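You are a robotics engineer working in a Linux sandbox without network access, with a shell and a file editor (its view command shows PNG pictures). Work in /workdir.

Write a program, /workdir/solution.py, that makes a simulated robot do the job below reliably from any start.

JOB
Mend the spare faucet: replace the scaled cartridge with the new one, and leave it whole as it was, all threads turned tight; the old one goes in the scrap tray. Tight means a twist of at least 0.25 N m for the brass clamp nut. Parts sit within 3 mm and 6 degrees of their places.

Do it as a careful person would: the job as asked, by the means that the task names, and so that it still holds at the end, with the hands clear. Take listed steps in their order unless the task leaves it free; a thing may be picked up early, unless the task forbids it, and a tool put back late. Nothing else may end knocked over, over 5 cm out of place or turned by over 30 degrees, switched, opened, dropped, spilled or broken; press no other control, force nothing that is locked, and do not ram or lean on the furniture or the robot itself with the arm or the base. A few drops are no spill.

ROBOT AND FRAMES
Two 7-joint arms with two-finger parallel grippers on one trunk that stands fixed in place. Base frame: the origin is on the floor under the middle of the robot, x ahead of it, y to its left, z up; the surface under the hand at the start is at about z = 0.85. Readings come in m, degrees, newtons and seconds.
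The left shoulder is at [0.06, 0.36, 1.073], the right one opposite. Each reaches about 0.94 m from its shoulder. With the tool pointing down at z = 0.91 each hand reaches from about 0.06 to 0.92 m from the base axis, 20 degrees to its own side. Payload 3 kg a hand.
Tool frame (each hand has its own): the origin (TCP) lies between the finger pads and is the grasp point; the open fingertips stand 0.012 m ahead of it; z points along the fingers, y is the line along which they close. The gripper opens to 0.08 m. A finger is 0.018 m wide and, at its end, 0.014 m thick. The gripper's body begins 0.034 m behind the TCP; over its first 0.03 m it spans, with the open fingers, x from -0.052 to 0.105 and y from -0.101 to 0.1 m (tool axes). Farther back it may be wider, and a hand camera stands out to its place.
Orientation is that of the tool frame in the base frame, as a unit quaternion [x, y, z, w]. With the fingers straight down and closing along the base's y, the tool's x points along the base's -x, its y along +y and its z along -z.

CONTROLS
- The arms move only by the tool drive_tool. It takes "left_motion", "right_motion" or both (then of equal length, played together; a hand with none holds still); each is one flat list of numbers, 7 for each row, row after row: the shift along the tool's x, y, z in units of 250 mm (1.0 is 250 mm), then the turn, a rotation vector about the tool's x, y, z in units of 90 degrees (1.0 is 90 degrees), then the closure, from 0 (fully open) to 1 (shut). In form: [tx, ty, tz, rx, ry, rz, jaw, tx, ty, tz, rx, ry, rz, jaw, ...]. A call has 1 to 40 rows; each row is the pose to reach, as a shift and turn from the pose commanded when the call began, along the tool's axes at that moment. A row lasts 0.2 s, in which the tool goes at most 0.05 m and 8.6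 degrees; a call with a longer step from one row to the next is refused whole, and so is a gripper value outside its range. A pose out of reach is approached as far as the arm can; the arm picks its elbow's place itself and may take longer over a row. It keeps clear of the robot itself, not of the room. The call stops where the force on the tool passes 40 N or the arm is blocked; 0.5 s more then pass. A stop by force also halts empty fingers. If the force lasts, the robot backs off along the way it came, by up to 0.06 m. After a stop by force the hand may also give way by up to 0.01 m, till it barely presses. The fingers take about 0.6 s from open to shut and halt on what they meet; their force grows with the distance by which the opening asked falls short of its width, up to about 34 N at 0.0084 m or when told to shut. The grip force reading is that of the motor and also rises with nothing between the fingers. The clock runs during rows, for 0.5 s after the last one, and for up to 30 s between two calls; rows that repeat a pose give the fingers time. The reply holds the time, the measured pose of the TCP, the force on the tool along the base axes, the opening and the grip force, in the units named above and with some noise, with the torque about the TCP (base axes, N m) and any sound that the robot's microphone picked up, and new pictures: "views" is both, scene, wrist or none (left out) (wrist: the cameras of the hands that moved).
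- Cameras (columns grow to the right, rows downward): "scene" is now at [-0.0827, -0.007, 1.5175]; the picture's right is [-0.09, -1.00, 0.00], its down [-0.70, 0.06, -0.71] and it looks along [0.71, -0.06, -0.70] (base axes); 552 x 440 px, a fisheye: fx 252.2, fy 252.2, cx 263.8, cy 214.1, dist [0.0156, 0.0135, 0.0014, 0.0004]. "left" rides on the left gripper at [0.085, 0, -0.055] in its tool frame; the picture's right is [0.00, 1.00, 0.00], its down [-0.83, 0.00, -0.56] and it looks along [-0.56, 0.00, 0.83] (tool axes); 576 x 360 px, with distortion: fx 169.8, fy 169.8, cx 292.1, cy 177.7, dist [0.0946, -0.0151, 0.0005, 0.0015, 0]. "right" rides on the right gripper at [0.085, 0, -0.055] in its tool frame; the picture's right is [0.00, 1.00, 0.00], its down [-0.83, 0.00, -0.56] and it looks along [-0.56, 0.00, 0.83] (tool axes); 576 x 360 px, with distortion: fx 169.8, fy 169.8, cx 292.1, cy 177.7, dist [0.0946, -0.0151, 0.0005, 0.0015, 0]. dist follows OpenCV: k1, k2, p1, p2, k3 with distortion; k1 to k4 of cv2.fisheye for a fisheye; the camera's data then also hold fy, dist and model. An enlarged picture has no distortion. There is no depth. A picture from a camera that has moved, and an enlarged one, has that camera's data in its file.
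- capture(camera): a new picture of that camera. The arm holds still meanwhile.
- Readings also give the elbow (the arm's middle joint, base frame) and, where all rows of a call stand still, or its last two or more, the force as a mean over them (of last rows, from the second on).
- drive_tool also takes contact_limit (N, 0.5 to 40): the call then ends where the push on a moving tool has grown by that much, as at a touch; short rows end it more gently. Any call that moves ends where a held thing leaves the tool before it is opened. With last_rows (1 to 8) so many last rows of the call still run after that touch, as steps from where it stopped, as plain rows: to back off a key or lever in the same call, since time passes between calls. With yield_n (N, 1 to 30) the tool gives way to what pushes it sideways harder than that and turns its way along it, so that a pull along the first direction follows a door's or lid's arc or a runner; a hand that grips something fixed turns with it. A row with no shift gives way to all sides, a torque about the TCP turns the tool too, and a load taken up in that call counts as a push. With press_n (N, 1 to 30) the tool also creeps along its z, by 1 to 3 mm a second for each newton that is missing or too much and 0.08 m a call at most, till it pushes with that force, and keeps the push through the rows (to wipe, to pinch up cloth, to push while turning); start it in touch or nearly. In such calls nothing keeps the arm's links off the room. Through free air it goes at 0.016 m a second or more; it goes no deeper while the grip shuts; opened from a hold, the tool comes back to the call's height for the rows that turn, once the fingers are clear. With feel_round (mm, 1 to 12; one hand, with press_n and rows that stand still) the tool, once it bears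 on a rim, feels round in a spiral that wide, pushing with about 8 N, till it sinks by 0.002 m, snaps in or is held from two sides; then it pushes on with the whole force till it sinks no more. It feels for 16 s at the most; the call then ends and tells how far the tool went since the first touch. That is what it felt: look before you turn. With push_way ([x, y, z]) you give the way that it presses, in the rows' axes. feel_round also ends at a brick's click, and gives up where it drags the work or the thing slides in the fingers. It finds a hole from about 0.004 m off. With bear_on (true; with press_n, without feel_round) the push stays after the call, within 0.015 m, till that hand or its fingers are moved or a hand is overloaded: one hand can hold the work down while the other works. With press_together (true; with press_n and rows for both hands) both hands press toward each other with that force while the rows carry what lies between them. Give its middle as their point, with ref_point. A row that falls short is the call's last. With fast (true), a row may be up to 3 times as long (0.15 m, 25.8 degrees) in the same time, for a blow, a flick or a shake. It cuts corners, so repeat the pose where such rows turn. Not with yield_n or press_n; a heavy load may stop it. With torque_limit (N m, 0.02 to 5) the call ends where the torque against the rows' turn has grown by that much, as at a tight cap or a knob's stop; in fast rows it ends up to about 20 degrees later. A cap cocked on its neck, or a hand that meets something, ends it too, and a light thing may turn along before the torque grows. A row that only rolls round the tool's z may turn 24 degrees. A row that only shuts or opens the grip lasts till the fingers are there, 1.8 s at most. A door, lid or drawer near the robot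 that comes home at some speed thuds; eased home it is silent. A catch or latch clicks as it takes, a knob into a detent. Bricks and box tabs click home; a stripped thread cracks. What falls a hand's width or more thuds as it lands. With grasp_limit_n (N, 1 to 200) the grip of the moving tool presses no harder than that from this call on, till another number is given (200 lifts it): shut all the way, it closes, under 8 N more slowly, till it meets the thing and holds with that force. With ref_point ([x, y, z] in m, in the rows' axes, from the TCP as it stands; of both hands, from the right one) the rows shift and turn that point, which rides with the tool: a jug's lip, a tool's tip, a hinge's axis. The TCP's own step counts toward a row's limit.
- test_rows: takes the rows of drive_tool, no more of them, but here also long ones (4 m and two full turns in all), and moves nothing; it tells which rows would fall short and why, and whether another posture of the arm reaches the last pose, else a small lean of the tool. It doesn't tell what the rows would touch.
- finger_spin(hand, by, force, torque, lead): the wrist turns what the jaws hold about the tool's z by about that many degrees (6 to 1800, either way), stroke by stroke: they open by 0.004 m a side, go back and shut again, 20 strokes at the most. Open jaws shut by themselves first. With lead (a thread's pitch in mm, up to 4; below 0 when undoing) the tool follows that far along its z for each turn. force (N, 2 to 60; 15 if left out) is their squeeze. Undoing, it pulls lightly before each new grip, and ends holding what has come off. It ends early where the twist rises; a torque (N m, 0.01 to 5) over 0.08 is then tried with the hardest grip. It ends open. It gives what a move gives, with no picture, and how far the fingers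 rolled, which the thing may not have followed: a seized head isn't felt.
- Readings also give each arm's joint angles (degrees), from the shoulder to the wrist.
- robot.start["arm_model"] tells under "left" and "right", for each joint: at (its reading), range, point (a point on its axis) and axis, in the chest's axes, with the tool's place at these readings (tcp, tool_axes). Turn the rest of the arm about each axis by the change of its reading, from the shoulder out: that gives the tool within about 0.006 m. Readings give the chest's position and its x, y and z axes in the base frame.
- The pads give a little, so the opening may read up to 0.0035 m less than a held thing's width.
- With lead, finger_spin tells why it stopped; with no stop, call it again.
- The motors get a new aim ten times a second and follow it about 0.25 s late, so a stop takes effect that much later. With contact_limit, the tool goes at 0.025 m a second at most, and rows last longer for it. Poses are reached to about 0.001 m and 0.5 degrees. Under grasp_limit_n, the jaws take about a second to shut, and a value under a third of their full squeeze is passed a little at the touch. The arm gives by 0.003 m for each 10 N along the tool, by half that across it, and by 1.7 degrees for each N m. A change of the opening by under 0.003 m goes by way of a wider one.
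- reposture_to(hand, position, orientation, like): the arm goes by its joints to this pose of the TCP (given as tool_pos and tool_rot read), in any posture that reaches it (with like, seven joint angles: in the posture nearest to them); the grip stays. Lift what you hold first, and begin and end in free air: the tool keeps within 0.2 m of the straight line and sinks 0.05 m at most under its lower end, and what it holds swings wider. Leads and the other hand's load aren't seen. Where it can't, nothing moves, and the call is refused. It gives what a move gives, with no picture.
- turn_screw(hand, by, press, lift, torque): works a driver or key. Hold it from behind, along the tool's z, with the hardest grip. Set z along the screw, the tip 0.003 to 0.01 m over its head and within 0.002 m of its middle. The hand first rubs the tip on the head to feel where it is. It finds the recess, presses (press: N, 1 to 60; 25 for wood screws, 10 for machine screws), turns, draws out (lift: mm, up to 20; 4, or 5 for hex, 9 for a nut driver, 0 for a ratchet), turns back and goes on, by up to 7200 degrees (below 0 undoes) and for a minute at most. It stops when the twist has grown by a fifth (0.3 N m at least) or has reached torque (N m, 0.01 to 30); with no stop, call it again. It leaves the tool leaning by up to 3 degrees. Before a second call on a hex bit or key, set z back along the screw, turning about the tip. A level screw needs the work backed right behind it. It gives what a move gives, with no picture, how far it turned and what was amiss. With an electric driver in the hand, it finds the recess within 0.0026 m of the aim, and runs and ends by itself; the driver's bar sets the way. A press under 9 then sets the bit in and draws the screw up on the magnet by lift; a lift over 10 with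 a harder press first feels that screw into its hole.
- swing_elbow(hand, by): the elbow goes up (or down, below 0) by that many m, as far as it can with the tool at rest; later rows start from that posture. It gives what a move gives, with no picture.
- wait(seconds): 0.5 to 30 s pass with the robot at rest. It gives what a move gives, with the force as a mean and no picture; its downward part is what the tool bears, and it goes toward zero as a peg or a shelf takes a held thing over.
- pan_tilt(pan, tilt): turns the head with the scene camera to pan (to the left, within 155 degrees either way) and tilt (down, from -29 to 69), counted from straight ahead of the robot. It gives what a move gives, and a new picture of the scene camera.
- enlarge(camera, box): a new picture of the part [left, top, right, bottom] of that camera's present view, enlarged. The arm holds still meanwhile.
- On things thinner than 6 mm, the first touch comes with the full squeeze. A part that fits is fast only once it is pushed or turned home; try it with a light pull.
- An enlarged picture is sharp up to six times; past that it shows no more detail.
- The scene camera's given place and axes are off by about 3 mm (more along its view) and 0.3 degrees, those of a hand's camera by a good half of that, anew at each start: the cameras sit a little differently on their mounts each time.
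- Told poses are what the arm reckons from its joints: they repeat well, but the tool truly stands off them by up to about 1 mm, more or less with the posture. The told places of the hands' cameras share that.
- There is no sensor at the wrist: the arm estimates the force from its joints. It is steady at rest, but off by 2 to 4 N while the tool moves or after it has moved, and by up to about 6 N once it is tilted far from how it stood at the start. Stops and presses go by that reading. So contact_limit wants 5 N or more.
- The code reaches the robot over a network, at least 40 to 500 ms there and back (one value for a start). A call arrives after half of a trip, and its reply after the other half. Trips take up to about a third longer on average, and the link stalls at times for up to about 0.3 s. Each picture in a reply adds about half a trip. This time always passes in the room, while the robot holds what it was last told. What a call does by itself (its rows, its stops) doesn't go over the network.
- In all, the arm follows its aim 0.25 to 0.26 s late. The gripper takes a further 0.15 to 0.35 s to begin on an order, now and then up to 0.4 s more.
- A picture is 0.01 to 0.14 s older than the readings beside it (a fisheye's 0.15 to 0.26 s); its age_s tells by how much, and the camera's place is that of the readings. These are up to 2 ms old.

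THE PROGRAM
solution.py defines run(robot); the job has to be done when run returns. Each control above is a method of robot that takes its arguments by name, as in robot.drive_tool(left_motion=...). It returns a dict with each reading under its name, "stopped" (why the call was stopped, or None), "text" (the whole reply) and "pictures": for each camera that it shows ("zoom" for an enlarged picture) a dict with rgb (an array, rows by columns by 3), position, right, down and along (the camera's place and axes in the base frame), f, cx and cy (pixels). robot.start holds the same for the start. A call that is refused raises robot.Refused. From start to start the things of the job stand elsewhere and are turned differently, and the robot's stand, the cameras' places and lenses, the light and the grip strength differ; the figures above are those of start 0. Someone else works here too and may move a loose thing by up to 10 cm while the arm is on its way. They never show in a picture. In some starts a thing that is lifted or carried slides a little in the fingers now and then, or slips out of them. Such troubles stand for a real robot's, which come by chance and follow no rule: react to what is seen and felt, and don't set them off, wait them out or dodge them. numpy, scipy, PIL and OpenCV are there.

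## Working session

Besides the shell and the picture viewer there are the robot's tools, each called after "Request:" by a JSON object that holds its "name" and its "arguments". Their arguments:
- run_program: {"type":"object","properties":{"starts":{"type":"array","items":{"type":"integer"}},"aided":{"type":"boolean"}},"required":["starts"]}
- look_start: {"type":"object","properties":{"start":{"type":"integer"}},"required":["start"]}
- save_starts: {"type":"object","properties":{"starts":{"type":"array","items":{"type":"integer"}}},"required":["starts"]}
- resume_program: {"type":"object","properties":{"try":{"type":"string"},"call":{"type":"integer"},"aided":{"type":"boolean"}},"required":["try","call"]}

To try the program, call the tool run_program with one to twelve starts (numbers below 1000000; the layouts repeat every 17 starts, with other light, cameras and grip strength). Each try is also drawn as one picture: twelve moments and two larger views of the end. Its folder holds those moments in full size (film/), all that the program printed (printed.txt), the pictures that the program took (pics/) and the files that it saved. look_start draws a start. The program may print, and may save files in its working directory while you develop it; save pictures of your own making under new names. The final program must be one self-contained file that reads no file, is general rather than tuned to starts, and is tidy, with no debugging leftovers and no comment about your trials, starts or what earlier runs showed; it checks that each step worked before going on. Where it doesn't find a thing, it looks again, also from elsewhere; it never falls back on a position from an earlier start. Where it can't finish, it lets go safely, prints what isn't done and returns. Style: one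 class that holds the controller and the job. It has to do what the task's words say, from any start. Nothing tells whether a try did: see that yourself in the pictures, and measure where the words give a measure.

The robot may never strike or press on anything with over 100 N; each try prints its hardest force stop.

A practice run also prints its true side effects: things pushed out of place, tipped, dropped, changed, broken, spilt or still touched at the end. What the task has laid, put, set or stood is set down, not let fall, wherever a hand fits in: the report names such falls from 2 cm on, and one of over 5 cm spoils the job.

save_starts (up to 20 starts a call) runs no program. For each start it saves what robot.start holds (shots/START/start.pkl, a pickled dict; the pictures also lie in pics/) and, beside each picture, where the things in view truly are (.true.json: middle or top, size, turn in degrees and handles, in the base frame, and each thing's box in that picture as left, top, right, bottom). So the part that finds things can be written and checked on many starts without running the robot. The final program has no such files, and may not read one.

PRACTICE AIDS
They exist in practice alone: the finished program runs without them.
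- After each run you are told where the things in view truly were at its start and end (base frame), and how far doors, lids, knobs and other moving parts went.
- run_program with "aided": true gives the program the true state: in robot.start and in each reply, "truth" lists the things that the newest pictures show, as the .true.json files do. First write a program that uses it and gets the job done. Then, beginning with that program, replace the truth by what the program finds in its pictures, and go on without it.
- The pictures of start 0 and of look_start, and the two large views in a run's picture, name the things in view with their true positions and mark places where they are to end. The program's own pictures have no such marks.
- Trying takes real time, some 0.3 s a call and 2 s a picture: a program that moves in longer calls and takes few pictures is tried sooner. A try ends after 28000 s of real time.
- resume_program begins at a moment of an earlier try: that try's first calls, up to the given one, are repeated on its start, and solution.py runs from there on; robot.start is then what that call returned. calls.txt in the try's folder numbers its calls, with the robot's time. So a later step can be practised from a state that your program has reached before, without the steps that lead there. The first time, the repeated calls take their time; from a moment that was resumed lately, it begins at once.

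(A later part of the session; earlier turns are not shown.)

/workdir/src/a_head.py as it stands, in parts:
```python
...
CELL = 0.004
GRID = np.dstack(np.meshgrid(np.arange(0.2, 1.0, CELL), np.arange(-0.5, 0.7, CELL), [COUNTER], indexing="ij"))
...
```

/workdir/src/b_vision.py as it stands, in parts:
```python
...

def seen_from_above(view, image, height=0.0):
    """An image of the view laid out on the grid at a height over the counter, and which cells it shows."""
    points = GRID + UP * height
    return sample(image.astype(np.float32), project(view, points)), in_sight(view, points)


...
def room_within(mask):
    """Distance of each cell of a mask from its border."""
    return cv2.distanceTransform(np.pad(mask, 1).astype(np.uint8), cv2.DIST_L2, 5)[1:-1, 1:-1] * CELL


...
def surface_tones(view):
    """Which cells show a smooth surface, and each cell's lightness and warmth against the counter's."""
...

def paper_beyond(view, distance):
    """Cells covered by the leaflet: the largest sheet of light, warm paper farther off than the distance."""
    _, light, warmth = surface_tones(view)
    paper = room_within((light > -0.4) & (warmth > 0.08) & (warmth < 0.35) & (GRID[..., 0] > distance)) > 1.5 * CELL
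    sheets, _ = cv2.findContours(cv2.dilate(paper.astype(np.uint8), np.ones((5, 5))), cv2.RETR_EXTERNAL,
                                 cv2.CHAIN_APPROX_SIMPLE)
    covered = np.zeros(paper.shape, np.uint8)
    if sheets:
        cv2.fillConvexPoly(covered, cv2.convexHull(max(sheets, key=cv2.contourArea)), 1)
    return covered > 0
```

```bash
cd /workdir; sed -n 1,380p src/c_class.py
```

```text
def resting_poses(name, shape, spot):
    """The ways in which a part can lie on a level surface with its middle over the spot."""
    if name == LEVER:
        lies = [turn(LEFT, angle) for angle in (0, 21, 184)] + [turn(LEFT, 6) @ turn(AHEAD, a) for a in (-90, 90)]
        rotations = [turn(UP, yaw) @ lie for lie in lies for yaw in range(0, 360, 8)]
    else:
        rotations = [np.eye(3), turn(LEFT, 180)] + [turn(UP, yaw) @ turn(LEFT, 90) for yaw in range(0, 360, 10)]
    return [(rotation, spot - rotation @ PARTS[name].middle * [1, 1, 0] - UP * (shape.points @ rotation[2]).min())
            for rotation in rotations]


def upending_tilt(axis):
    """The tilt of the tool at which a held part stands upright, given its axis in the tool's frame."""
    return np.degrees(np.arctan2(-axis[0], -axis[2]))


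class FaucetRepair:
    """Controller and job. A step that goes wrong raises RuntimeError and is taken up again from what is seen."""

    def __init__(self, robot):
        self.robot = robot
        self.readings = dict(robot.start)
        self.lenses = dict(robot.start["pictures"])
        self.casts = {camera: colour_cast(picture) for camera, picture in self.lenses.items()}
        self.mounts = {hand: chain(invert(self.tool(hand)), camera_pose(self.lenses[hand])) for hand in SIDE}
        self.mount_errors = {hand: np.zeros(3) for hand in SIDE}
        chest = np.transpose(robot.start["chest axes"]), np.array(robot.start["chest position"])
        self.shoulders = {hand: outward(chest, np.array(robot.start["arm_model"][hand]["point"][0])) for hand in SIDE}
        self.aims = {hand: self.tool(hand) for hand in SIDE}
        self.openings = {hand: WIDEST for hand in SIDE}
        self.shapes = {name: build_shape(name) for name in SHAPES}
        self.mounted = []
        self.set_mounted([OLD, NUT, COVER, LEVER])
        self.places, self.last_seen, self.held = {}, {}, {}
        self.first_views = {}
        self.room = np.zeros(GRID.shape[:2])
        self.leaflet_gap = np.ones(GRID.shape[:2])

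    # Moving

    def call(self, control, **arguments):
        reply = getattr(self.robot, control)(**arguments)
        self.readings.update(reply)
        return reply

    def tool(self, hand):
        return (Rotation.from_quat(self.readings[f"{hand}_tool_rot"]).as_matrix(),
                np.array(self.readings[f"{hand}_tool_pos"], float))

    def rows(self, hand, poses):
        rows, previous = [], np.zeros(3)
        for pose in poses:
            rotation, shift = chain(invert(self.aims[hand]), pose)
            short_way = rotation_vector(rotation)
            previous = min(short_way, short_way - 360 * unit(short_way), key=lambda way: length(way - previous))
            rows += [*shift / 0.25, *previous / 90, 1 - self.openings[hand] / WIDEST]
        return {f"{hand}_motion": [float(value) for value in rows]}

    def drive(self, hand, poses, **options):
        """Play poses row by row. True if a contact or torque limit ended the move."""
        for first in range(0, len(poses), 40):
            batch = poses[first:first + 40]
            stop = self.call("drive_tool", **self.rows(hand, batch), **options)["stopped"]
            short = length(batch[-1][1] - self.tool(hand)[1]) > 0.01 and "press_n" not in options
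            self.aims[hand] = self.tool(hand) if stop or short or "press_n" in options else batch[-1]
            if hand in self.held and ("left the tool" in (stop or "") or self.readings[f"{hand}_width"] < 0.003):
                name = self.held.pop(hand).name
                self.last_seen[name] = self.tool(hand)[1]
                raise RuntimeError(f"the {name} slipped out of the fingers")
            if stop and ("asked" in stop or "feel_round" in options):
                return True
            if stop or short:
                raise RuntimeError(stop or f"the {hand} hand fell short of its aim")
        return False

    def wrist_yaw(self, hand, pose):
        """A pose's yaw, counted so that it does not wrap within the wrist's range, and its offset from mid-range."""
        middle = heading(pose[1] - self.shoulders[hand]) - 45 * SIDE[hand]
        offset = wrap(swing_and_yaw(pose[0])[1] - middle)
        return middle + offset, offset

    def line(self, hand, start, end, stride=0.04):
        """Poses along a straight move that turns the wrist the way its range allows."""
        swings = [swing_and_yaw(pose[0])[0] for pose in (start, end)]
        yaws = [self.wrist_yaw(hand, pose)[0] for pose in (start, end)]
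        turning = abs(yaws[1] - yaws[0]) + length(swings[1] - swings[0])
        count = int(max(length(end[1] - start[1]) / stride, turning / 8.3)) + 1
        steps = np.linspace([*start[1], *swings[0], yaws[0]], [*end[1], *swings[1], yaws[1]], count + 1)[1:]
        return [(turn(step[3:6], 1) @ pointing_down(step[6]), step[:3]) for step in steps]

    def move(self, hand, pose, stride=0.04, **options):
        return self.drive(hand, self.line(hand, self.aims[hand], pose, stride), **options)

    def settle(self, hand, pose):
        """Move to a pose, then take out the error that the readings still show."""
        self.move(hand, pose, 0.015)
        for _ in range(3):
            if length(self.tool(hand)[1] - pose[1]) < 0.0003:
                break
            self.aims[hand] = self.tool(hand)
            self.move(hand, pose)

    def roll(self, hand, degrees, rise=0.0, preload=0.0, **options):
        """Turn the downward hand anticlockwise on the spot while it rises."""
        rotation, position = self.aims[hand]
        shares = np.linspace(0, 1, int(abs(degrees) / 23) + 2)[1:]
        poses = [(rotation @ turn(UP, -degrees * share), position + UP * (preload + rise * share)) for share in shares]
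        return self.drive(hand, [(rotation, position + UP * preload)] * (preload != 0) + poses, **options)

    def wrist_play(self, hand):
        """How far the downward hand can still turn clockwise (below zero) and anticlockwise."""
        limits = np.add(self.robot.start["arm_model"][hand]["range"][6], (18, -18))
        return np.sort(SIDE[hand] * (limits - self.readings[f"{hand}_joint angles"][6]))

    def set_opening(self, hand, width):
        self.openings[hand] = min(width, WIDEST)
        self.drive(hand, [self.aims[hand]])

    def travel(self, hand, pose):
        """Go to a pose over whatever stands in between, with the other arm out of the way."""
        other = OTHER[hand]
        if length(pose[1] - REST[hand]) > 0.02 and length(self.aims[other][1] - REST[other]) > 0.02:
            self.rest(other)
        for level in COUNTER + np.array([0.1, 0.16, 0.22, 0.28]):
            first, last = (raised(end, max(level - end[1][2], 0)) for end in (self.aims[hand], pose))
            crossing = self.line(hand, first, last)
            if all(self.clearance(hand, step) > 0.02 and self.hand_points(hand, step)[:, 2].min() > COUNTER + 0.065
                   for step in crossing):
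                break
        self.drive(hand, self.line(hand, self.aims[hand], first) + crossing + self.line(hand, last, pose, 0.03))

    def rest(self, hand):
        self.travel(hand, (pointing_down(-45 * SIDE[hand]), np.array(REST[hand])))

    def back_off(self, hand):
        """Draw the hand back along its fingers and bring a leaning hand and its elbow upright again."""
        self.move(hand, withdrawn(self.aims[hand], STANDOFF), 0.02)
        self.straighten(hand)

    def straighten(self, hand):
        joints = self.readings[f"{hand}_joint angles"]
        if abs(joints[4]) > 35 and hand not in self.held:
            self.rest(hand)
            self.call("swing_elbow", hand=hand, by=0.3)
            self.aims[hand] = self.tool(hand)

    # Planning

    def set_mounted(self, names):
        self.mounted = names
        self.shapes[BODY] = build_shape(BODY, *names)

    def home(self, name):
        return raised(self.places[BODY], PARTS[name].home)

    def wrist(self, hand, pose):
        """Where the wrist lies on the tool's axis, and the offset from there to the end of the forearm."""
        centre = withdrawn(pose, 0.207)[1]
        return centre, 0.088 * unit(np.cross(pose[0][:, 2], np.cross(self.shoulders[hand] - centre, pose[0][:, 2])))

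    def reaches(self, hand, pose):
        span = self.shoulders[hand] - sum(self.wrist(hand, pose))
        pointing_away = pose[0][:, 2] @ unit((pose[1] - self.shoulders[hand]) * [1, 1, 0])
        return 0.27 < length(span) < 0.7 and abs(self.wrist_yaw(hand, pose)[1]) < 148 and pointing_away < 0.5

    def hand_points(self, hand, pose, opening=None, loaded=True):
        """Points on the gripper and on what it holds."""
        finger = FINGER + LEFT * (opening or max(self.openings[hand], self.readings[f"{hand}_width"])) / 2
        points = [finger, finger * [1, -1, 1], HAND]
        if loaded and hand in self.held:
            points.append(outward(self.held[hand].pose, self.shapes[self.held[hand].name].points[::3]))
        return outward(pose, np.vstack(points))

    def clearance(self, hand, pose, opening=None, ignore=None):
        """Least distance of the hand, its load and its wrist from the things whose places are known."""
        points = self.hand_points(hand, pose, opening)
        centre, offset = self.wrist(hand, pose)
        joints = np.array([centre + turn(pose[0][:, 2], angle) @ offset for angle in (-40, 0, 40)]
                          + [centre, withdrawn(pose, 0.14)[1]])
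        radii = np.r_[np.zeros(len(points)), np.full(len(joints), 0.06)]
        points = np.vstack([points, joints])
        gaps = [distance_to(self.shapes[name], place, points) for name, place in self.places.items() if name != ignore]
        gaps.append(on_grid(self.leaflet_gap, points) + 0.25 * (points[:, 2] - COUNTER) + (points[:, 2] > 1.18))
        return (np.min(gaps, axis=0) - radii).min()

    def lowest_fit(self, hand, pose, opening, floor):
        """By how much a pose has to be raised for the gripper to clear a surface."""
        heights = self.hand_points(hand, pose, opening, loaded=False)[:, 2]
        return max(0, floor + 0.002 - heights.min(), floor + 0.005 - heights[2 * len(FINGER):].min())

    def clutter(self, hand, pose, opening):
        """How deep the gripper's body dips to the height of plates and the like where the counter is not bare."""
        points = self.hand_points(hand, pose, opening, loaded=False)[2 * len(FINGER):]
        return np.max((COUNTER + 0.026 - points[:, 2]) * (on_grid(self.room, points) == 0), initial=0)

    def plan_grasp(self, name, hands):
        """Hand, tool pose and opening for taking a loose part so that it can be stood upright soonest."""
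        part, pose = PARTS[name], self.places[name]
        axis = pose[0][:, 2]
        floor = outward(pose, self.shapes[name].points)[:, 2].min()
        if name == LEVER or 10 < lean(axis) < 170:
            yaws = heading(pose[0][:, 0] if name == LEVER else axis) + np.array([0, 180])
        else:
            yaws = np.arange(0, 360, 15)
        plans = []
        for hand, yaw, tilt, spare in product(hands, yaws, range(-50, 36, 5), (0.022, 0.01)):
            rotation, opening = pointing_down(yaw, tilt), part.width + spare
            upending = upending_tilt(axis @ rotation)
            tool = rotation, outward(pose, UP * (part.hold if abs(upending) < 15 else part.waist))
            if not (self.reaches(hand, tool) and self.reaches(hand, raised(tool, 0.12))):
                continue
            lift = self.lowest_fit(hand, tool, opening, floor)
            unfinished = max(upending - 35, -55 - upending, 0) + 0.2 * abs(upending) + 10 * (abs(upending) > 15)
            cost = (unfinished * (name != OLD) + 0.3 * abs(tilt) + 40 * hands.index(hand) + 5 * (spare < 0.02)
                    + 0.02 * abs(self.wrist_yaw(hand, tool)[1]) + 8 * (name == LEVER and yaw != yaws[0]))
            if lift < 0.006:
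                plans.append((cost + 1000 * self.clutter(hand, raised(tool, lift), opening),
                              hand, raised(tool, lift), opening))
        best = None
        for cost, hand, tool, opening in sorted(plans, key=lambda plan: plan[0]):
            if best and cost > best[0]:
                break
            gap = min(self.clearance(hand, withdrawn(tool, back), opening, name) for back in (0, 0.035, STANDOFF))
            cost += 1000 * max(0.012 - gap, 0)
            if gap > 0.001 and (best is None or cost < best[0]):
                best = cost, hand, tool, opening
        if best is None:
            raise RuntimeError(f"no hand can get at the {name}")
        return best[1:]

    def carrying(self, hand, yaw, slant=0):
        """Tool orientation near a yaw at which the held part stands upright, or short of that by the slant."""
        axis = self.held[hand].pose[0][:, 2]
        upending = upending_tilt(axis)
        if slant:
            return pointing_down(yaw, upending - np.sign(upending) * slant)
        return righting(pointing_down(yaw, upending) @ axis) @ pointing_down(yaw, upending)

    def standing(self, hand, rotation, spot):
        """Tool pose at which the held part touches a level surface with its axis over the spot."""
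        held = self.held[hand]
        pose = chain((rotation, np.zeros(3)), held.pose)
        lowest = outward(pose, self.shapes[held.name].points)[:, 2].min()
        return rotation, spot - outward(pose, UP * PARTS[held.name].waist) * [1, 1, 0] - UP * lowest

    def plan_set_down(self, hand, spots, slants, on_counter=True):
        """The first of the slants and spots, with a yaw, at which the held part can be let go; else None."""
        opening = self.readings[f"{hand}_width"] + 0.022
        present = self.wrist_yaw(hand, self.aims[hand])[0]
        yaws = sorted(range(-240, 241, 20), key=lambda yaw: abs(yaw - present))[:18]
        for slant in slants:
            trial = self.standing(hand, self.carrying(hand, 0, slant), np.zeros(3))
            if self.lowest_fit(hand, trial, opening, -0.0015) > 0:
                continue
            for margin, spot, yaw in product((0.016, 0.006), spots, yaws):
                tool = self.standing(hand, self.carrying(hand, yaw, slant), spot)
                if not (self.reaches(hand, tool) and self.reaches(hand, raised(tool, 0.15))):
                    continue
                points = self.hand_points(hand, tool, opening)
                if on_counter and on_grid(self.room, points[points[:, 2] < COUNTER + 0.026]).min() < margin / 2:
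                    continue
                if all(self.clearance(hand, way, opening) > margin
                       for way in (tool, raised(tool, 0.04), raised(tool, 0.08), withdrawn(tool, STANDOFF))):
                    return spot, yaw, slant
        return None

    def free_spots(self, hands):
        """Spots of bare counter in front of the faucet that the hands reach, the roomiest and nearest first."""
        faucet = self.places[BODY][1]
        room = self.room.copy()
        for name in set(self.places) & set(PARTS):
            room = np.minimum(room, distance_to(self.shapes[name], self.places[name], GRID + UP * 0.02) - 0.015)
        usable = ((room > 0.026) & (GRID[..., 0] < faucet[0]))[::3, ::3]
        spots, room = GRID[::3, ::3][usable], room[::3, ::3][usable]
        order = np.argsort(length(spots - faucet) - 6 * np.minimum(room, 0.045))
        return [spot for spot in spots[order] if all(0.36 < length((spot - self.shoulders[hand])[:2]) < 0.75
                                                     for hand in hands)][:150]

    def viewpoints(self, hand, target):
        """Clear tool poses from which the hand's camera sees a point, the closest first."""
        around = target + 0.025 * circle(6)
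        present = swing_and_yaw(self.aims[hand][0])[1]
        for (distance, tilt), step in product(((0.175, 0), (0.22, 0), (0.3, 0), (0.28, 20)), range(1, 13)):
            rotation = pointing_down(present + 30 * (step // 2) * (-1) ** step, tilt)
            eye = target - distance * rotation @ self.mounts[hand][0][:, 2]
            tool = rotation, eye - rotation @ self.mounts[hand][1]
            faucet = self.places[BODY]
            if (self.reaches(hand, tool) and self.clearance(hand, tool, WIDEST) > 0.02
                    and exposed(self.shapes[BODY], inward(faucet, around), inward(faucet, eye)).mean() > 0.6):
                yield tool

    # Seeing

    def look(self, camera, target, half):
        """An enlarged view that takes in half (m) to each side of a point."""
        lens = self.lenses[camera]
        seen = inward(chain(self.tool(camera), self.mounts[camera]) if camera in SIDE else camera_pose(lens), target)
        angles = np.arctan2(seen[:2], seen[2]) + np.arctan(half / length(seen)) * np.array([[-1], [1]])
        corners = (lens["cx"], lens["cy"]) + lens["f"] * np.tan(angles.clip(-1.2, 1.2))
        box = corners.clip(0, lens["rgb"].shape[1::-1]).astype(int).ravel().tolist()
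        picture = self.call("enlarge", camera=camera, box=box)["pictures"]["zoom"]
        if camera not in SIDE:
            return make_view(picture, camera_pose(picture)[1], self.casts[camera])
        tool = chain(camera_pose(picture), invert(self.mounts[camera]))
        edge = self.readings[f"{camera}_width"] / 2
        blocks = [((0, side * (edge + y), z), size) for side in (-1, 1)
                  for y, z, size in ((0.007, 0, (0.011, 0.009, 0.013)), (0.018, -0.024, (0.013, 0.012, 0.012)))]
        gripper = Record(drums=[], bars=[((np.eye(3), np.array(middle)), np.array(size))
                                         for middle, size in blocks + [((0, 0, -0.07), (0.021, 0.1, 0.036))]])
        view = make_view(picture, camera_pose(picture)[1] + tool[0] @ self.mount_errors[camera], self.casts[camera],
                         [(gripper, tool)])
        view.tool = tool
        return view

    def overview(self, lookout):
        """The counter as the head and, from above, the left hand see it."""
        self.openings["left"] = WIDEST
        self.travel("left", (pointing_down(0, -15), np.array(lookout)))
        middle = np.array([0.57, (lookout[1] + LOOKOUTS[0][1]) / 2, COUNTER])
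        way = unit(middle - self.lenses["scene"]["position"])
        self.lenses.update(self.call("pan_tilt", pan=round(heading(way)), tilt=round(lean(way) - 90))["pictures"])
        views = [self.look("scene", middle, 0.44), self.look("left", [lookout[0] + 0.03, lookout[1], COUNTER], 0.34)]
        self.first_views.setdefault(lookout, views)
        return views

    def find_faucet(self):
        """Locate the faucet on its stand, and map the bare counter and the leaflet round it."""
        for lookout in LOOKOUTS:
            head, above = self.overview(lookout)
            for middle, yaw in dark_slabs(head):
                tool = pointing_down(0), middle + [-0.06, 0, 0.28]
                if not self.reaches("left", tool):
                    continue
                self.travel("left", tool)
                view = self.look("left", middle + UP * 0.09, 0.12)
                turns = [turn(UP, yaw + flip + step) for flip in (0, 180) for step in (-6, -3, 0, 3, 6)]
                offset = np.multiply(SHAPES[BODY]["bars"][0][0], [0.001, 0.001, 0])
                mark, pose = search([view], self.shapes[BODY], [(way, middle - way @ offset) for way in turns],
                                    0.04, (0.01, 0.01, 0.003, 0, 0, 5), pitch=0.003)
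                if mark > CONVINCING:
                    self.places[BODY] = pose[0], np.r_[pose[1][:2], COUNTER]
                    self.room = room_within(bare_counter(head) & bare_counter(above))
                    leaflet = paper_beyond(head, pose[1][0] + 0.05)
                    self.leaflet_gap = cv2.distanceTransform((~leaflet).astype(np.uint8), cv2.DIST_L2, 5).clip(0, 250)
                    self.leaflet_gap = self.leaflet_gap * CELL - room_within(leaflet)
                    return
        raise RuntimeError("the faucet is not to be seen")

    def find_tray(self):
        for lookout in LOOKOUTS:
            for view in self.overview(lookout):
                pose = red_tray(view, 0.02)
                if pose is not None:
                    self.places[TRAY] = pose
                    return
        raise RuntimeError("the scrap tray is not to be seen")

    def calibrate(self):
        """Find how far the left camera sits off its told place, from views all round the whole faucet."""
        top = self.home(LEVER)[1] + UP * 0.02
        spout = heading(self.places[BODY][0][:, 0])
        self.travel("left", (pointing_down(spout), top + UP * STANDOFF))
        views = [self.look("left", top, 0.042)]
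        for end in (0, 1):
            self.roll("left", self.wrist_play("left")[end] + (20, -20)[end])
            views.append(self.look("left", top, 0.042))
        self.face(spout)
        self.move("left", (pointing_down(spout), top + UP * 0.005), 0.02)
        views.append(self.look("left", top - UP * 0.01, 0.042))
        self.back_off("left")
        for radius in (0.014, 0.004, 0.002):
            rows, gaps, fits = [], [], [self.fit_faucet([view], self.shapes[BODY], radius) for view in views]
            for view, (_, pose) in zip(views, fits):
                ray = unit(top - view.eye)
                sideways = np.eye(3) - np.outer(ray, ray)
                rows.append(sideways @ np.c_[AHEAD, LEFT, -view.tool[0]])
                gaps.append(sideways @ (pose[1] - self.places[BODY][1]))
            rows, gaps = np.vstack(rows), np.concatenate(gaps)
            change = np.linalg.lstsq(rows, gaps, rcond=None)[0]
```

```bash
cd /workdir; sed -n 381,900p src/c_class.py; cat src/dev.py; cat tools/mk.sh
```

```text
            self.places[BODY] = fits[0][1][0], self.places[BODY][1] + np.r_[change[:2], 0]
            self.mount_errors["left"] += change[2:]
            for view in views:
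                view.eye = view.eye + view.tool[0] @ change[2:]
        if min(mark for mark, _ in fits) < CONVINCING or abs(rows @ change - gaps).max() > 0.001:
            self.mount_errors["left"][:] = 0
            raise RuntimeError("the views of the faucet do not agree")

    def face(self, yaw):
        """Roll the left hand on the spot to a yaw."""
        aim = self.aims["left"]
        self.roll("left", self.wrist_yaw("left", (pointing_down(yaw), aim[1]))[0] - self.wrist_yaw("left", aim)[0])

    def fit_faucet(self, views, shape, radius=0.01):
        return search(views, shape, [self.places[BODY]], radius, (0.005, 0.005, 0, 0, 0, 4), tries=3)

    def inspect(self, name):
        """Look at the top of the faucet from two sides: the pose of the named part if it is on it, else None."""
        below = [other for other in self.mounted if other != name]
        for _ in range(2):
            spout = heading(self.places[BODY][0][:, 0])
            target = self.home(name)[1] + UP * PARTS[name].waist
            self.openings["left"] = WIDEST
            self.travel("left", (pointing_down(spout), target + UP * (STANDOFF + 0.01)))
            views = [self.look("left", target, 0.045)]
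            self.face(spout - 100 * np.sign(self.wrist_yaw("left", self.aims["left"])[1]))
            views.append(self.look("left", target, 0.045))
            self.face(spout)
            beneath = build_shape(BODY, *below)
            whole, faucet = max((self.fit_faucet(views, shape) for shape in (beneath, build_shape(BODY, *below, name))),
                                key=lambda fit: fit[0])
            if whole > CONVINCING:
                self.places[BODY] = faucet
            for view in views:
                view.screens.append((beneath, self.places[BODY]))
            rotation, foot = self.home(name)
            poses = [(turn(UP, yaw) @ rotation, foot + UP * height) for height in np.arange(0, 0.036, 0.0025)
                     for yaw in (range(-30, 31, 6) if name == LEVER else [0])]
            mark, pose = search(views, self.shapes[name], poses, 0.006, self.play(name, 0.003, 5))
            if max(whole, mark) > CONVINCING:
                self.set_mounted(below + [name] * (mark > CONVINCING))
                return pose if mark > CONVINCING else None
            self.find_faucet()
        raise RuntimeError("the top of the faucet does not look as it should")

    @staticmethod
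    def play(name, shift, tilt):
        """How far a fit may move a part; only the lever shows how it is turned about its own axis."""
        return shift, shift, shift, tilt, tilt, tilt * (name == LEVER)

    def in_hand(self, hand):
        """Measure how the held part sits between the fingers."""
        held = self.held[hand]
        view = self.look(hand, self.tool(hand)[1], 0.042)
        rotation, position = chain(view.tool, held.pose)
        across, middle = view.tool[0][:, 1], view.tool[1]
        for tips, radius in (((0,), 0.005), (range(-40, 41, 8), 0.016)):
            poses = [(turn(across, tip) @ rotation, middle + turn(across, tip) @ (position - middle) + across * aside)
                     for tip in tips for aside in (-0.003, 0, 0.003)]
            mark, pose = search([view], self.shapes[held.name], poses, radius,
                                (0.004, 0.004, 0.002, 1, 1 + 7 * (held.name == LEVER), 8), view.tool[0][:, [0, 2, 1]])
            if mark > CONVINCING + 0.1:
                break
        if mark < CONVINCING - 0.1:
            raise RuntimeError(f"the {held.name} is not seen between the fingers")
        held.pose = chain(invert(view.tool), pose)

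    def confirm(self, hand, name):
        """Check from where the hand is that a loose part lies at its known place, and correct that place."""
        known = self.places.pop(name)
        self.last_seen[name] = outward(known, PARTS[name].middle)
        view = self.look(hand, self.last_seen[name], 0.048)
        view.screens += [(self.shapes[other], place) for other, place in self.places.items()]
        poses = [(turn(UP, yaw) @ known[0], known[1]) for yaw in (-6, 0, 6)]
        mark, pose = search([view], self.shapes[name], poses, 0.014,
                            (0.005, 0.005, 0.003 * (hand == "right"), 1, 1, 6))
        if mark > CONVINCING:
            self.places[name] = pose
        return mark > CONVINCING

    def examine(self, name, spot):
        """Look closely round a spot for a part that may lie any way up. True if two views show it."""
        spot = np.r_[spot[:2], COUNTER + 0.002]
        off_stand = distance_to(self.shapes[BODY], self.places[BODY], spot + UP * 0.01)
        spots = [spot + UP * 0.023] * bool(off_stand < 0.03) + [spot]
        target, shape, spread = spots[0] + UP * 0.015, self.shapes[name], (0.006, 0.006, 0.008, 10, 10, 10)
        for hand in SIDE:
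            views, found = [], []
            for tool in self.viewpoints(hand, target):
                if any(tool[0][:, 1] @ view.tool[0][:, 1] > 0.6 for view in views):
                    continue
                self.openings[hand] = WIDEST
                self.travel(hand, tool)
                view = self.look(hand, target, 0.07)
                view.screens += [(self.shapes[other], place) for other, place in self.places.items()]
                views.append(view)
                for fresh in (False, True):
                    if fresh:
                        poses = [pose for level in spots for pose in resting_poses(name, shape, level)]
                        found.append(search([view], shape, poses, 0.042, spread, pitch=0.003, tries=12))
                    for _, guess in found[-1:] * (len(views) > 1):
                        mark, pose = search(views[-2:], shape, [raised(guess, z) for z in (-0.004, 0, 0.004)],
                                            0.006, spread, tries=4)
                        if mark > CONVINCING - 0.08 * (hand == "right"):
                            self.places[name] = pose
                            return True
                if len(views) == 2 + (max(mark for mark, _ in found) > CONVINCING):
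                    break
            if views:
                break
        return False

    def suspects(self, name, lookout):
        """Spots where the part's colour shows, or where the counter has changed since it was first seen."""
        evidence = 0
        for view, first in zip(self.overview(lookout), self.first_views[lookout]):
            now, shown = seen_from_above(view, view.tones, 0.018)
            change = now - seen_from_above(first, first.tones, 0.018)[0]
            signs = np.clip(length((change - np.median(change[shown], axis=0)) * [1, 2]) / 0.15 - 0.5, 0, 1)
            if PARTS[name].colour != PLAIN:
                signs = 0.3 * signs + 2 * seen_from_above(view, view.colours == PARTS[name].colour, 0.018)[0]
            for other in set(self.places) & set(PARTS):
                shown &= distance_to(self.shapes[other], self.places[other], GRID + UP * 0.018) > 0.022
            for height in np.arange(0.1, 0.18, 0.01):
                ray = unit(self.places[BODY][1] + UP * height - view.eye)
                shown &= length(np.cross(GRID + UP * 0.018 - view.eye, ray)) > 0.03
            evidence = evidence + cv2.GaussianBlur((signs * shown).astype(np.float32), (0, 0), 3.5)
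        return peaks(evidence * (self.leaflet_gap > -0.02), 0.15, 0.05, 4)

    def find(self, name):
        """Find a loose part, wherever on the counter it has got to."""
        for lookout in LOOKOUTS:
            if any(self.examine(name, spot) for spot in self.suspects(name, lookout)):
                return
            if name in self.last_seen and self.examine(name, self.last_seen.pop(name)):
                return
        raise LookupError(f"the {name} is nowhere to be seen")

    # Handling

    def grip(self, hand, name, pose):
        """Close on a part at a pose and check by the opening that it is what is held."""
        self.set_opening(hand, 0)
        if not -0.004 < self.readings[f"{hand}_width"] - PARTS[name].width < 0.003:
            self.set_opening(hand, PARTS[name].width + 0.02)
            raise RuntimeError(f"the fingers did not close on the {name}")
        self.held[hand] = Record(name=name, pose=chain(invert(self.tool(hand)), pose))

    def release(self, hand):
        """Open the fingers a little; gives the pose in which the part was left."""
        pose = chain(self.tool(hand), self.held.pop(hand).pose)
        self.set_opening(hand, self.readings[f"{hand}_width"] + 0.018)
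        return pose

    def approach(self, hand, tool):
        """Bring the open fingers round a part, ready to stop at a touch."""
        self.move(hand, withdrawn(tool, 0.04), 0.02)
        if self.move(hand, withdrawn(tool, 0.002), 0.004, contact_limit=8):
            raise RuntimeError("the fingers met something on their way in")
        self.settle(hand, tool)

    def pick(self, name, hands):
        """Take a loose part up with the first of the hands that suits; gives that hand."""
        hand, tool, opening = self.plan_grasp(name, hands)
        self.openings[hand] = opening
        self.travel(hand, withdrawn(tool, STANDOFF))
        planned = self.places[name]
        if not self.confirm(hand, name):
            raise RuntimeError(f"the {name} is no longer where it was")
        pose = self.places.pop(name)
        pointer = 0 if name == LEVER else 2
        spin = heading(pose[0][:, pointer]) - heading(planned[0][:, pointer])
        spin = turn(UP, spin * (10 < lean(planned[0][:, pointer]) < 170))
        waist = UP * PARTS[name].waist
        self.approach(hand, (spin @ tool[0], outward(pose, waist) + spin @ (tool[1] - outward(planned, waist))))
        self.grip(hand, name, pose)
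        self.move(hand, raised(self.aims[hand], 0.03), 0.01)
        self.in_hand(hand)
        return hand

    def lower(self, hand, spot, yaw, slant):
        """Set the held part on a spot by touch, let go, and check that it stayed there."""
        name = self.held[hand].name
        self.travel(hand, raised(self.standing(hand, self.carrying(hand, yaw, slant), spot), 0.035))
        self.in_hand(hand)
        tool = self.standing(hand, self.carrying(hand, yaw, slant), spot)
        self.move(hand, raised(tool, 0.007), 0.01)
        if not self.move(hand, raised(tool, -0.01), 0.0015, contact_limit=5):
            raise RuntimeError(f"the {name} did not touch down")
        self.places[name] = self.release(hand)
        self.move(hand, withdrawn(self.aims[hand], STANDOFF), 0.02)
        self.confirm(hand, name)
        self.straighten(hand)

    def set_down(self, hand, next_hand="left"):
        """Put the held part on bare counter within reach of the next hand, as near upright as the grip allows."""
        name = self.held[hand].name
        slants = (0, 8, 16, 90, 100) if name in (OLD, NEW) else (0, 10, 20, 30, 90, 100, 110, 180)
        plan = self.plan_set_down(hand, self.free_spots({hand, next_hand}), slants)
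        if plan is None:
            raise RuntimeError(f"there is no room to set the {name} down")
        self.lower(hand, *plan)

    def fetch(self, name):
        """Get a loose part into the left hand, gripped from above, by way of the counter if need be."""
        for _ in range(5):
            if name not in self.places:
                self.find(name)
            hand = self.pick(name, ["left", "right"])
            if hand == "left" and lean(-self.held[hand].pose[0][:, 2]) < 15:
                return
            self.set_down(hand)
        raise RuntimeError(f"the {name} cannot be brought upright")

    def pull_off(self, name, seated):
        """Grip the part on top of the faucet and draw it off, undoing its thread if it has one."""
        part = PARTS[name]
        yaw = heading((seated if name == LEVER else self.places[BODY])[0][:, 0])
        self.openings["left"] = part.width + 0.02
        self.approach("left", (pointing_down(yaw), outward(seated, UP * part.hold)))
        if name == NUT:
            self.unscrew(seated)
        else:
            self.grip("left", name, seated)
            if self.move("left", raised(self.aims["left"], 0.012), 0.003, contact_limit=14):
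                self.release("left")
                raise RuntimeError(f"the {name} does not come off")
        self.set_mounted(self.mounted[:-1])
        self.move("left", (self.aims["left"][0], self.home(NEW)[1] + UP * (0.085 + part.hold)), 0.012)
        self.face(yaw)
        self.in_hand("left")

    def regrip_nut(self, height, end):
        """With open fingers, roll to one end of the wrist's range and grip the nut at a height over its seat."""
        nut = raised(self.home(NUT), height)
        self.roll("left", self.wrist_play("left")[end])
        self.settle("left", (pointing_down(swing_and_yaw(self.aims["left"][0])[1]), nut[1] + UP * PARTS[NUT].hold))
        self.grip("left", NUT, nut)

    def unscrew(self, seated):
        """Undo the nut stroke by stroke under a light pull; ends holding it just clear of its thread."""
        height = max(seated[1][2] - self.home(NUT)[1][2], 0)
        for _ in range(8):
            self.regrip_nut(height, 0)
            stroke = self.wrist_play("left")[1]
            rise = THREAD_PITCH * stroke / 360
            self.roll("left", stroke, rise, preload=0.0012)
            height += rise * (height < THREAD_LENGTH)
            if height > THREAD_LENGTH and not self.move("left", raised(self.aims["left"], 0.012), 0.002,
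                                                        contact_limit=8):
                return
            self.release("left")
        raise RuntimeError("the clamp nut does not come off its thread")

    def insert(self, name):
        """Lower the held part onto the faucet and push it home; the nut is left on the mouth of its thread."""
        rest = THREAD_LENGTH * (name == NUT)
        for attempt, nudge in enumerate((0, 0, 0.0008, -0.0008)):
            spout = heading(self.places[BODY][0][:, 0])
            yaw = spout + 180 * (name == LEVER and self.held["left"].pose[0][0, 0] > 0)
            top = self.home(name)[1] + UP * PARTS[name].entry
            self.travel("left", self.standing("left", self.carrying("left", yaw), top + UP * 0.05))
            mark, faucet = self.fit_faucet([self.look("left", top - UP * 0.008, 0.042)], self.shapes[BODY])
            if mark < CONVINCING:
                raise RuntimeError("the faucet is no longer where it was")
            self.places[BODY] = faucet
            self.in_hand("left")
            held = self.held["left"].pose
            rotation = self.carrying("left", yaw)
            if name == LEVER:
                rotation = turn(UP, heading(faucet[0][:, 0]) - heading(rotation @ held[0][:, 0])) @ rotation
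            tool = rotation, self.home(name)[1] + UP * rest - rotation @ (held[1] - AHEAD * nudge)
            self.settle("left", raised(tool, PARTS[name].entry - rest + 0.004))
            self.move("left", raised(tool, -0.003), 0.002, contact_limit=6)
            if self.tool("left")[1][2] > tool[1][2] + 0.007 and attempt:
                self.drive("left", [self.aims["left"]], press_n=10, feel_round=3)
            if self.tool("left")[1][2] < tool[1][2] + 0.007:
                if name != NUT:
                    self.push(tool[1][2])
                self.release("left")
                self.set_mounted(self.mounted + [name])
                return
            self.move("left", raised(self.aims["left"], 0.05), 0.012)
        raise RuntimeError(f"the {name} does not go on")

    def push(self, level):
        """Press the held part down to just beyond a height of the tool, then ease off."""
        self.move("left", raised(self.aims["left"], level - 0.004 - self.aims["left"][1][2]), 0.0015, contact_limit=14)
        self.move("left", raised(self.aims["left"], self.tool("left")[1][2] - self.aims["left"][1][2]))

    def twist(self, count):
        """Mean torque on the left tool about the upright."""
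        return np.mean([self.call("wait", seconds=0.5)["left_ft_torque"][2] for _ in range(count)])

    def screw_down(self):
        """Run the nut down its thread until it seats, then tighten it against the measured twist."""
        height = THREAD_LENGTH
        for _ in range(7):
            self.regrip_nut(height, 1)
            stroke = self.wrist_play("left")[0]
            sink = min(-THREAD_PITCH * stroke / 360, height)
            seated = self.roll("left", stroke, -sink, preload=-0.001, torque_limit=0.28)
            height -= sink
            self.release("left")
            if seated and height < THREAD_PITCH:
                break
        self.face(heading(self.places[BODY][0][:, 0]))
        self.settle("left", (self.aims["left"][0], self.home(NUT)[1] + UP * PARTS[NUT].hold))
        slack = self.twist(5)
        self.grip("left", NUT, self.home(NUT))
        twist = 0
        for _ in range(8):
            self.roll("left", -4)
            twist = self.twist(5) - slack
            if twist > 1.5 * TIGHT:
                break
        self.release("left")
        if twist < TIGHT:
            raise RuntimeError("the clamp nut does not get tight")

    def in_tray(self, name):
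        return (abs(inward(self.places[TRAY], outward(self.places[name], PARTS[name].middle))) < (0.07, 0.05, 0.05)).all()

    def plan_tray(self, hand):
        spots = [outward(self.places[TRAY], np.array([x, y, 0.004])) for x in (0, -0.025, 0.025) for y in (0, -0.015, 0.015)]
        return self.plan_set_down(hand, spots, (0, 90, 10, 75), on_counter=False)

    def free_hands(self):
        """After trouble: get clear of the work and put down whatever is still held."""
        for hand in SIDE:
            if self.aims[hand][1][2] < COUNTER + 0.2:
                self.move(hand, withdrawn(self.aims[hand], STANDOFF), 0.012)
            if hand in self.held:
                self.set_down(hand)
            self.straighten(hand)

    # The job: each step gives True once the pictures show that it is done.

    def survey(self, name):
        """Find the faucet, the tray and the spare, and stand the spare up while the counter is still clear."""
        if not self.mount_errors["left"].any():
            self.find_faucet()
            self.calibrate()
        if TRAY not in self.places:
            self.find_tray()
        if name not in self.places:
            self.find(name)
        if lean(self.places[name][0][:, 2]) < 15:
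            return True
        self.set_down(self.pick(name, ["left", "right"]))
        return False

    def take_off(self, name):
        seated = self.inspect(name)
        if seated is not None:
            self.pull_off(name, seated)
            self.set_down("left")
        if name not in self.places:
            self.find(name)
        return True

    def scrap(self, name):
        seated = None if name in self.places else self.inspect(name)
        if TRAY not in self.places:
            self.find_tray()
            return False
        if seated is not None:
            self.pull_off(name, seated)
            hand = "left"
        else:
            if name not in self.places:
                self.find(name)
            if self.in_tray(name):
                return True
            hand = self.pick(name, sorted(SIDE, key=lambda side: length(self.shoulders[side] - self.places[TRAY][1])))
        plan = self.plan_tray(hand)
        if plan:
            self.travel(hand, raised(self.standing(hand, self.carrying(hand, *plan[1:]), plan[0]), 0.15))
            tray = red_tray(self.look(hand, self.places.pop(TRAY)[1], 0.15), 0.028)
            if tray is not None:
                self.places[TRAY] = tray
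            plan = tray and self.plan_tray(hand)
        if plan:
            self.lower(hand, *plan)
        else:
            self.set_down(hand, OTHER[hand])
        return False

    def is_home(self, name, pose):
        if pose is None:
            return False
        rotation, shift = chain(invert(self.home(name)), pose)
        return length(shift) < 0.0016 and lean(rotation[:, 2]) < 4 and abs(heading(rotation[:, 0])) * (name == LEVER) < 3

    def put_on(self, name):
        seated = None if name in self.places else self.inspect(name)
        if name != NUT and self.is_home(name, seated):
            return True
        if seated is None:
            self.fetch(name)
        else:
            self.pull_off(name, seated)
        self.insert(name)
        if name == NUT:
            self.screw_down()
        self.back_off("left")
        return self.is_home(name, self.inspect(name))

    def persist(self, step, name):
        """Repeat a step until it is done, clearing the hands after each mishap."""
        for _ in range(8):
            try:
                if step(name):
                    return
            except RuntimeError as trouble:
                print(f"{trouble}; taking the step up again")
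                self.recover()
        raise RuntimeError("too many attempts")

    def recover(self):
        for _ in range(3):
            try:
                return self.free_hands()
            except RuntimeError as trouble:
                print(trouble)
        raise RuntimeError("the hands cannot be freed")

    def run(self):
        steps = [("find", self.survey, NEW)]
        steps += [("take off", self.take_off, name) for name in (LEVER, COVER, NUT)]
        steps += [("scrap", self.scrap, OLD)]
        steps += [("fit", self.put_on, name) for name in (NEW, NUT, COVER, LEVER)]
        try:
            while steps:
                self.persist(*steps[0][1:])
                steps.pop(0)
        except (RuntimeError, LookupError, self.robot.Refused) as trouble:
            print(f"Stopped: {trouble}. Not done: " + ", ".join(f"{verb} the {name}" for verb, _, name in steps))
        try:
            self.recover()
            for hand in SIDE:
                self.rest(hand)
        except (RuntimeError, self.robot.Refused) as trouble:
            print(f"The hands are not clear: {trouble}")
        if not steps:
            print("The faucet is mended.")


def run(robot):
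    FaucetRepair(robot).run()


# ---- development wrapper (logging only) ----
import contextlib, traceback, pickle, time, sys
np.set_printoptions(precision=1, suppress=True, linewidth=200)
TN={LEVER:'faucet lever',COVER:'chrome cover',NUT:'brass clamp nut',OLD:'scaled cartridge',NEW:'cartridge',BODY:'faucet body'}
def fp(p):
    return f'{p[1]*1e3} lean {lean(p[0][:,2]):.1f}@{heading(p[0][:,2]):.0f} x@{heading(p[0][:,0]):.1f}'
def fa(a):
    if isinstance(a,tuple) and len(a)==2 and getattr(a[0],'shape',0)==(3,3): return fp(a)
    if isinstance(a,(tuple,list)): return '('+', '.join(fa(x) for x in a[:4])+')'
    if isinstance(a,np.ndarray): return str(a*1e3)
    if isinstance(a,float): return f'{a:.4g}'
    return str(a)
class Dev(FaucetRepair):
    def __init__(s,robot):
        s.depth=0; s.truth={}; s.views=[]; s.fits=[]; s.n=0; s.shape_ids={}
        super().__init__(robot)
    def log(s,*a): print(f"{s.readings['time_s']:6.1f}",' '*s.depth,*a)
    def call(s,control,**k):
        o=super().call(control,**k); s.n+=1
        for t in o.get('truth') or []: s.truth[t['name']]=t
        h='right' if 'right_motion' in k or k.get('hand')=='right' else 'left'
        if control not in('enlarge','pan_tilt','wait','test_rows'):
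            sw,yw=swing_and_yaw(s.tool(h)[0])
            s.log('.',s.n,control[:5],h[0],len(k.get(h+'_motion',[]))//7,{a:b for a,b in k.items() if 'motion' not in a} or '',s.tool(h)[1]*1e3,f'y{yw:.1f} t{length(sw):.1f}','F',o[h+'_contact_force'],'Tz',o[h+'_ft_torque'][2],'w',o[h+'_width'],o[h+'_gripper_force'],'j',[round(j) for j in o[h+'_joint angles']],(o['stopped'] or '')[:110],*[l for l in o['text'].split('\n') if 'heard' in l or 'short' in l])
        if control=='enlarge': s.pic=o['pictures']['zoom']
        return o
    def look(s,camera,target,half):
        v=super().look(camera,target,half); v.id=len(s.views)
        s.views.append(dict(pic=s.pic,eye=v.eye,cast=s.casts[camera],cam=camera,tool=getattr(v,'tool',None),screens=v.screens,truth=dict(s.truth),by=sys._getframe(1).f_code.co_name,t=s.readings['time_s']))
        return v
    def tr(s,name):
        t=s.truth.get(TN.get(name))
        return f"  TRUE {np.array(t['centre'])*1e3} tilt {t['tilt']} yaw {t['yaw']} z {t['foot_top_z']}" if t else ''
def traced(name):
    inner=getattr(FaucetRepair,name)
    def f(s,*a,**k):
        quiet=name in('twist','suspects','plan_grasp','plan_set_down','is_home','in_hand','confirm','release','grip')
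        if not quiet: s.log('>',name,*[fa(x) for x in a])
        s.depth+=1; t0=time.process_time()
        try: r=inner(s,*a,**k)
        finally: s.depth-=1
        part=[x for x in a if isinstance(x,str) and x in TN]
        extra=fp((s.held[a[0]].pose[0]*[[-1],[1],[-1]],s.held[a[0]].pose[1])) if name=='in_hand' else s.mount_errors['left']*1e3 if name=='calibrate' else ''
        s.log('<',name,*part,fa(r) if r is not None else '',extra,f'cpu {time.process_time()-t0:.1f}',s.tr(part[0]) if part else '')
        return r
    setattr(Dev,name,f)
for _n in 'survey take_off scrap put_on find_faucet find_tray calibrate inspect in_hand confirm examine suspects find pick lower set_down pull_off unscrew insert screw_down twist plan_grasp plan_set_down free_hands is_home hand_over'.split():
    if hasattr(FaucetRepair,_n): traced(_n)
_search=search
def search(views,shape,poses,radius,*a,**k):
    r=_search(views,shape,poses,radius,*a,**k)
    DEV.fits.append(dict(views=[v.id for v in views],eyes=[v.eye for v in views],shape=shape,pose=r[1],mark=r[0],args=(poses,radius,a,k)))
    DEV.log(f'fit#{len(DEV.fits)-1} v{[v.id for v in views]} {r[0]:.2f}',fp(r[1]))
    return r
def job(x): x.run()
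def run(robot):
    global DEV
    DEV=x=Dev(robot)
    with open('log.txt','w') as f, contextlib.redirect_stdout(f):
        try: job(x)
        except Exception: print('CRASH',traceback.format_exc())
    pickle.dump(dict(views=x.views,fits=x.fits,room=x.room,leaflet=x.leaflet_gap,places=x.places),open('rec.pkl','wb'))
    print('\n'.join(l[:110] for l in open('log.txt').read().split('\n') if l and not l[:6].strip().replace('.','').isdigit())[-500:])
#!/bin/bash
# mk.sh final | mk.sh [exp.py]
cd /workdir
if [ "$1" = final ]; then cat src/a_head.py src/b_vision.py src/c_class.py > solution.py; else cat src/a_head.py src/b_vision.py src/c_class.py src/dev.py $1 > solution.py; fi
python3 -c "import solution" && python3 -m pyflakes solution.py 2>/dev/null | head; rm -rf __pycache__
```

```bash
cd /workdir; python3 - <<'E'
import re
s=open('src/b_vision.py').read()
old=s[s.index('def paper_beyond'):]
new='''def paper_beyond(view, distance):
    """Cells covered by the leaflet: the largest cluster of light, warm paper farther off than the distance."""
    _, light, warmth = surface_tones(view)
    paper = room_within((light > -0.4) & (warmth > 0.08) & (warmth < 0.35) & (GRID[..., 0] > distance)) > 1.5 * CELL
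    _, clusters = cv2.connectedComponents(cv2.dilate(paper.astype(np.uint8), np.ones((21, 21))))
    covered = np.zeros(paper.shape, np.uint8)
    if paper.any():
        sheet = paper & (clusters == np.bincount(clusters[paper]).argmax())
        cv2.fillConvexPoly(covered, cv2.convexHull(cv2.findNonZero(sheet.astype(np.uint8))), 1)
    return cv2.dilate(covered, np.ones((5, 5))) > 0
'''
s=s.replace(old,new).replace('\n\n\n\ndef seen_from_above','\n\n\ndef seen_from_above')
open('src/b_vision.py','w').write(s)
E
tools/mk.sh; ls -t v | head; ls tools; ls -t /tmp/*.py | head
```

```text
a.png
b.png
data.py
f.sh
lay.py
mk.sh
mont.py
viz.py
/tmp/t4.py
/tmp/a.py
/tmp/t3.py
/tmp/t2.py
/tmp/t1.py
/tmp/heat3.py
/tmp/heat2.py
/tmp/heat.py
```

Request:
{"name": "run_program", "arguments": {"starts": [1,7,9,12], "aided": true}}

```text
start 1: the program ran to its end; ended at 1131 s after 636 calls; force stops 0; side effects: none; picture: runs/015_start1/film.png
truly, at the start (base frame, m): faucet body middle [0.749, 0.098, 0.907], turned -72.0 degrees; cartridge middle [0.524, -0.013, 0.88], turned 89.0 degrees; chrome cover middle [0.737, 0.133, 0.975], turned -72.0 degrees; faucet lever middle [0.747, 0.103, 1.009], turned -72.0 degrees; spare scrap top [0.77, -0.24, 0.854], turned -90.0 degrees; side plate middle [0.575, -0.28, 0.86], turned -90.0 degrees; scrap tray middle [0.77, -0.24, 0.865], turned -90.0 degrees; spares pad middle [0.54, 0.13, 0.853], turned -90.0 degrees; faucet leaflet middle [0.988, -0.123, 0.983], turned -96.0 degrees
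truly, at the end (base frame, m): faucet body middle [0.748, 0.098, 0.907], turned -72.0 degrees; cartridge middle [0.736, 0.133, 0.977], turned 107.0 degrees; chrome cover middle [0.736, 0.133, 0.975], turned -113.0 degrees; faucet lever middle [0.627, -0.025, 0.864], turned 136.0 degrees; scaled cartridge middle [0.774, -0.236, 0.884], turned -105.0 degrees; spare scrap top [0.77, -0.24, 0.854], turned -90.0 degrees; side plate middle [0.575, -0.28, 0.86], turned -90.0 degrees
ing the step up again
the lever slipped out of the fingers
the fingers did not close on the lever; taking the step up again
the fingers did not close on the lever; taking the step up again
the fingers did not close on the lever; taking the step up again
the fingers did not close on the lever; taking the step up again
the fingers did not close on the lever; taking the step up again
the fingers did not close on the lever; taking the step up again
Stopped: too many attempts. Not done: fit the lever

start 7: the program ran to its end; ended at 676 s after 493 calls; force stops 0; side effects: none; picture: runs/015_start7/film.png
truly, at the start (base frame, m): faucet body middle [0.623, 0.135, 0.907], turned -107.0 degrees; cartridge middle [0.385, 0.148, 0.886], turned -13.0 degrees; chrome cover middle [0.634, 0.17, 0.975], turned -107.0 degrees; faucet lever middle [0.625, 0.14, 1.009], turned -107.0 degrees; spare scrap top [0.67, -0.14, 0.854], turned -90.0 degrees; scrap tray middle [0.67, -0.14, 0.865], turned -90.0 degrees; spares pad middle [0.436, 0.151, 0.853], turned -84.0 degrees; faucet leaflet middle [0.868, 0.037, 0.983], turned -83.0 degrees; side plate middle [0.475, -0.18, 0.86], turned -90.0 degrees
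truly, at the end (base frame, m): faucet body middle [0.622, 0.136, 0.907], turned -106.0 degrees; cartridge middle [0.632, 0.171, 0.977], turned -44.0 degrees; chrome cover middle [0.632, 0.171, 0.975], turned -107.0 degrees; faucet lever middle [0.624, 0.141, 1.009], turned -106.0 degrees; scaled cartridge middle [0.658, -0.113, 0.884], turned -140.0 degrees; spare scrap top [0.67, -0.14, 0.854], turned -90.0 degrees; dish rack middle [0.59, -0.58, 0.913], turned -90.0 degrees; side plate middle [0.475, -0.18, 0.86], turned -90.0 degrees
the clamp nut does not get tight; taking the step up again
The faucet is mended.

start 9: the program ran to its end; ended at 816 s after 512 calls; force stops 0; side effects: none; picture: runs/015_start9/film.png
truly, at the start (base frame, m): faucet body middle [0.594, 0.049, 0.907], turned -115.0 degrees; cartridge middle [0.318, 0.189, 0.886], turned 43.0 degrees; chrome cover middle [0.61, 0.082, 0.975], turned -115.0 degrees; faucet lever middle [0.596, 0.054, 1.009], turned -115.0 degrees; spare scrap top [0.62, -0.19, 0.854], turned -90.0 degrees; scrap tray middle [0.62, -0.19, 0.865], turned -90.0 degrees; side plate middle [0.425, -0.23, 0.86], turned -90.0 degrees; faucet leaflet middle [0.834, -0.087, 0.983], turned -86.0 degrees; spares pad middle [0.368, 0.186, 0.853], turned -88.0 degrees
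truly, at the end (base frame, m): faucet body middle [0.592, 0.05, 0.907], turned -115.0 degrees; chrome cover middle [0.608, 0.083, 0.975], turned -116.0 degrees; faucet lever middle [0.594, 0.055, 1.009], turned -116.0 degrees; scaled cartridge middle [0.619, -0.163, 0.884], turned -100.0 degrees; spare scrap top [0.62, -0.19, 0.854], turned -90.0 degrees; dish rack middle [0.54, -0.63, 0.913], turned -90.0 degrees; side plate middle [0.425, -0.23, 0.86], turned -90.0 degrees
the clamp nut does not get tight; taking the step up again
The faucet is mended.

start 12: the program ran to its end; ended at 597 s after 461 calls; force stops 0; side effects: none; picture: runs/015_start12/film.png
truly, at the start (base frame, m): faucet body middle [0.567, 0.167, 0.907], turned -91.0 degrees; cartridge middle [0.426, 0.197, 0.886], turned -169.0 degrees; chrome cover middle [0.568, 0.203, 0.975], turned -91.0 degrees; faucet lever middle [0.568, 0.172, 1.009], turned -91.0 degrees; spare scrap top [0.62, -0.09, 0.854], turned -90.0 degrees; scrap tray middle [0.62, -0.09, 0.865], turned -90.0 degrees; side plate middle [0.425, -0.13, 0.86], turned -90.0 degrees; faucet leaflet middle [0.851, 0.076, 0.983], turned -85.0 degrees; spares pad middle [0.387, 0.169, 0.853], turned -77.0 degrees
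truly, at the end (base frame, m): faucet body middle [0.566, 0.167, 0.907], turned -92.0 degrees; cartridge middle [0.568, 0.204, 0.977], turned 173.0 degrees; chrome cover middle [0.568, 0.204, 0.975], turned -147.0 degrees; faucet lever middle [0.567, 0.173, 1.009], turned -92.0 degrees; scaled cartridge middle [0.623, -0.089, 0.884], turned -140.0 degrees; spare scrap top [0.62, -0.09, 0.854], turned -90.0 degrees; dish rack middle [0.54, -0.53, 0.913], turned -90.0 degrees
the clamp nut does not get tight; taking the step up again
The faucet is mended.
```

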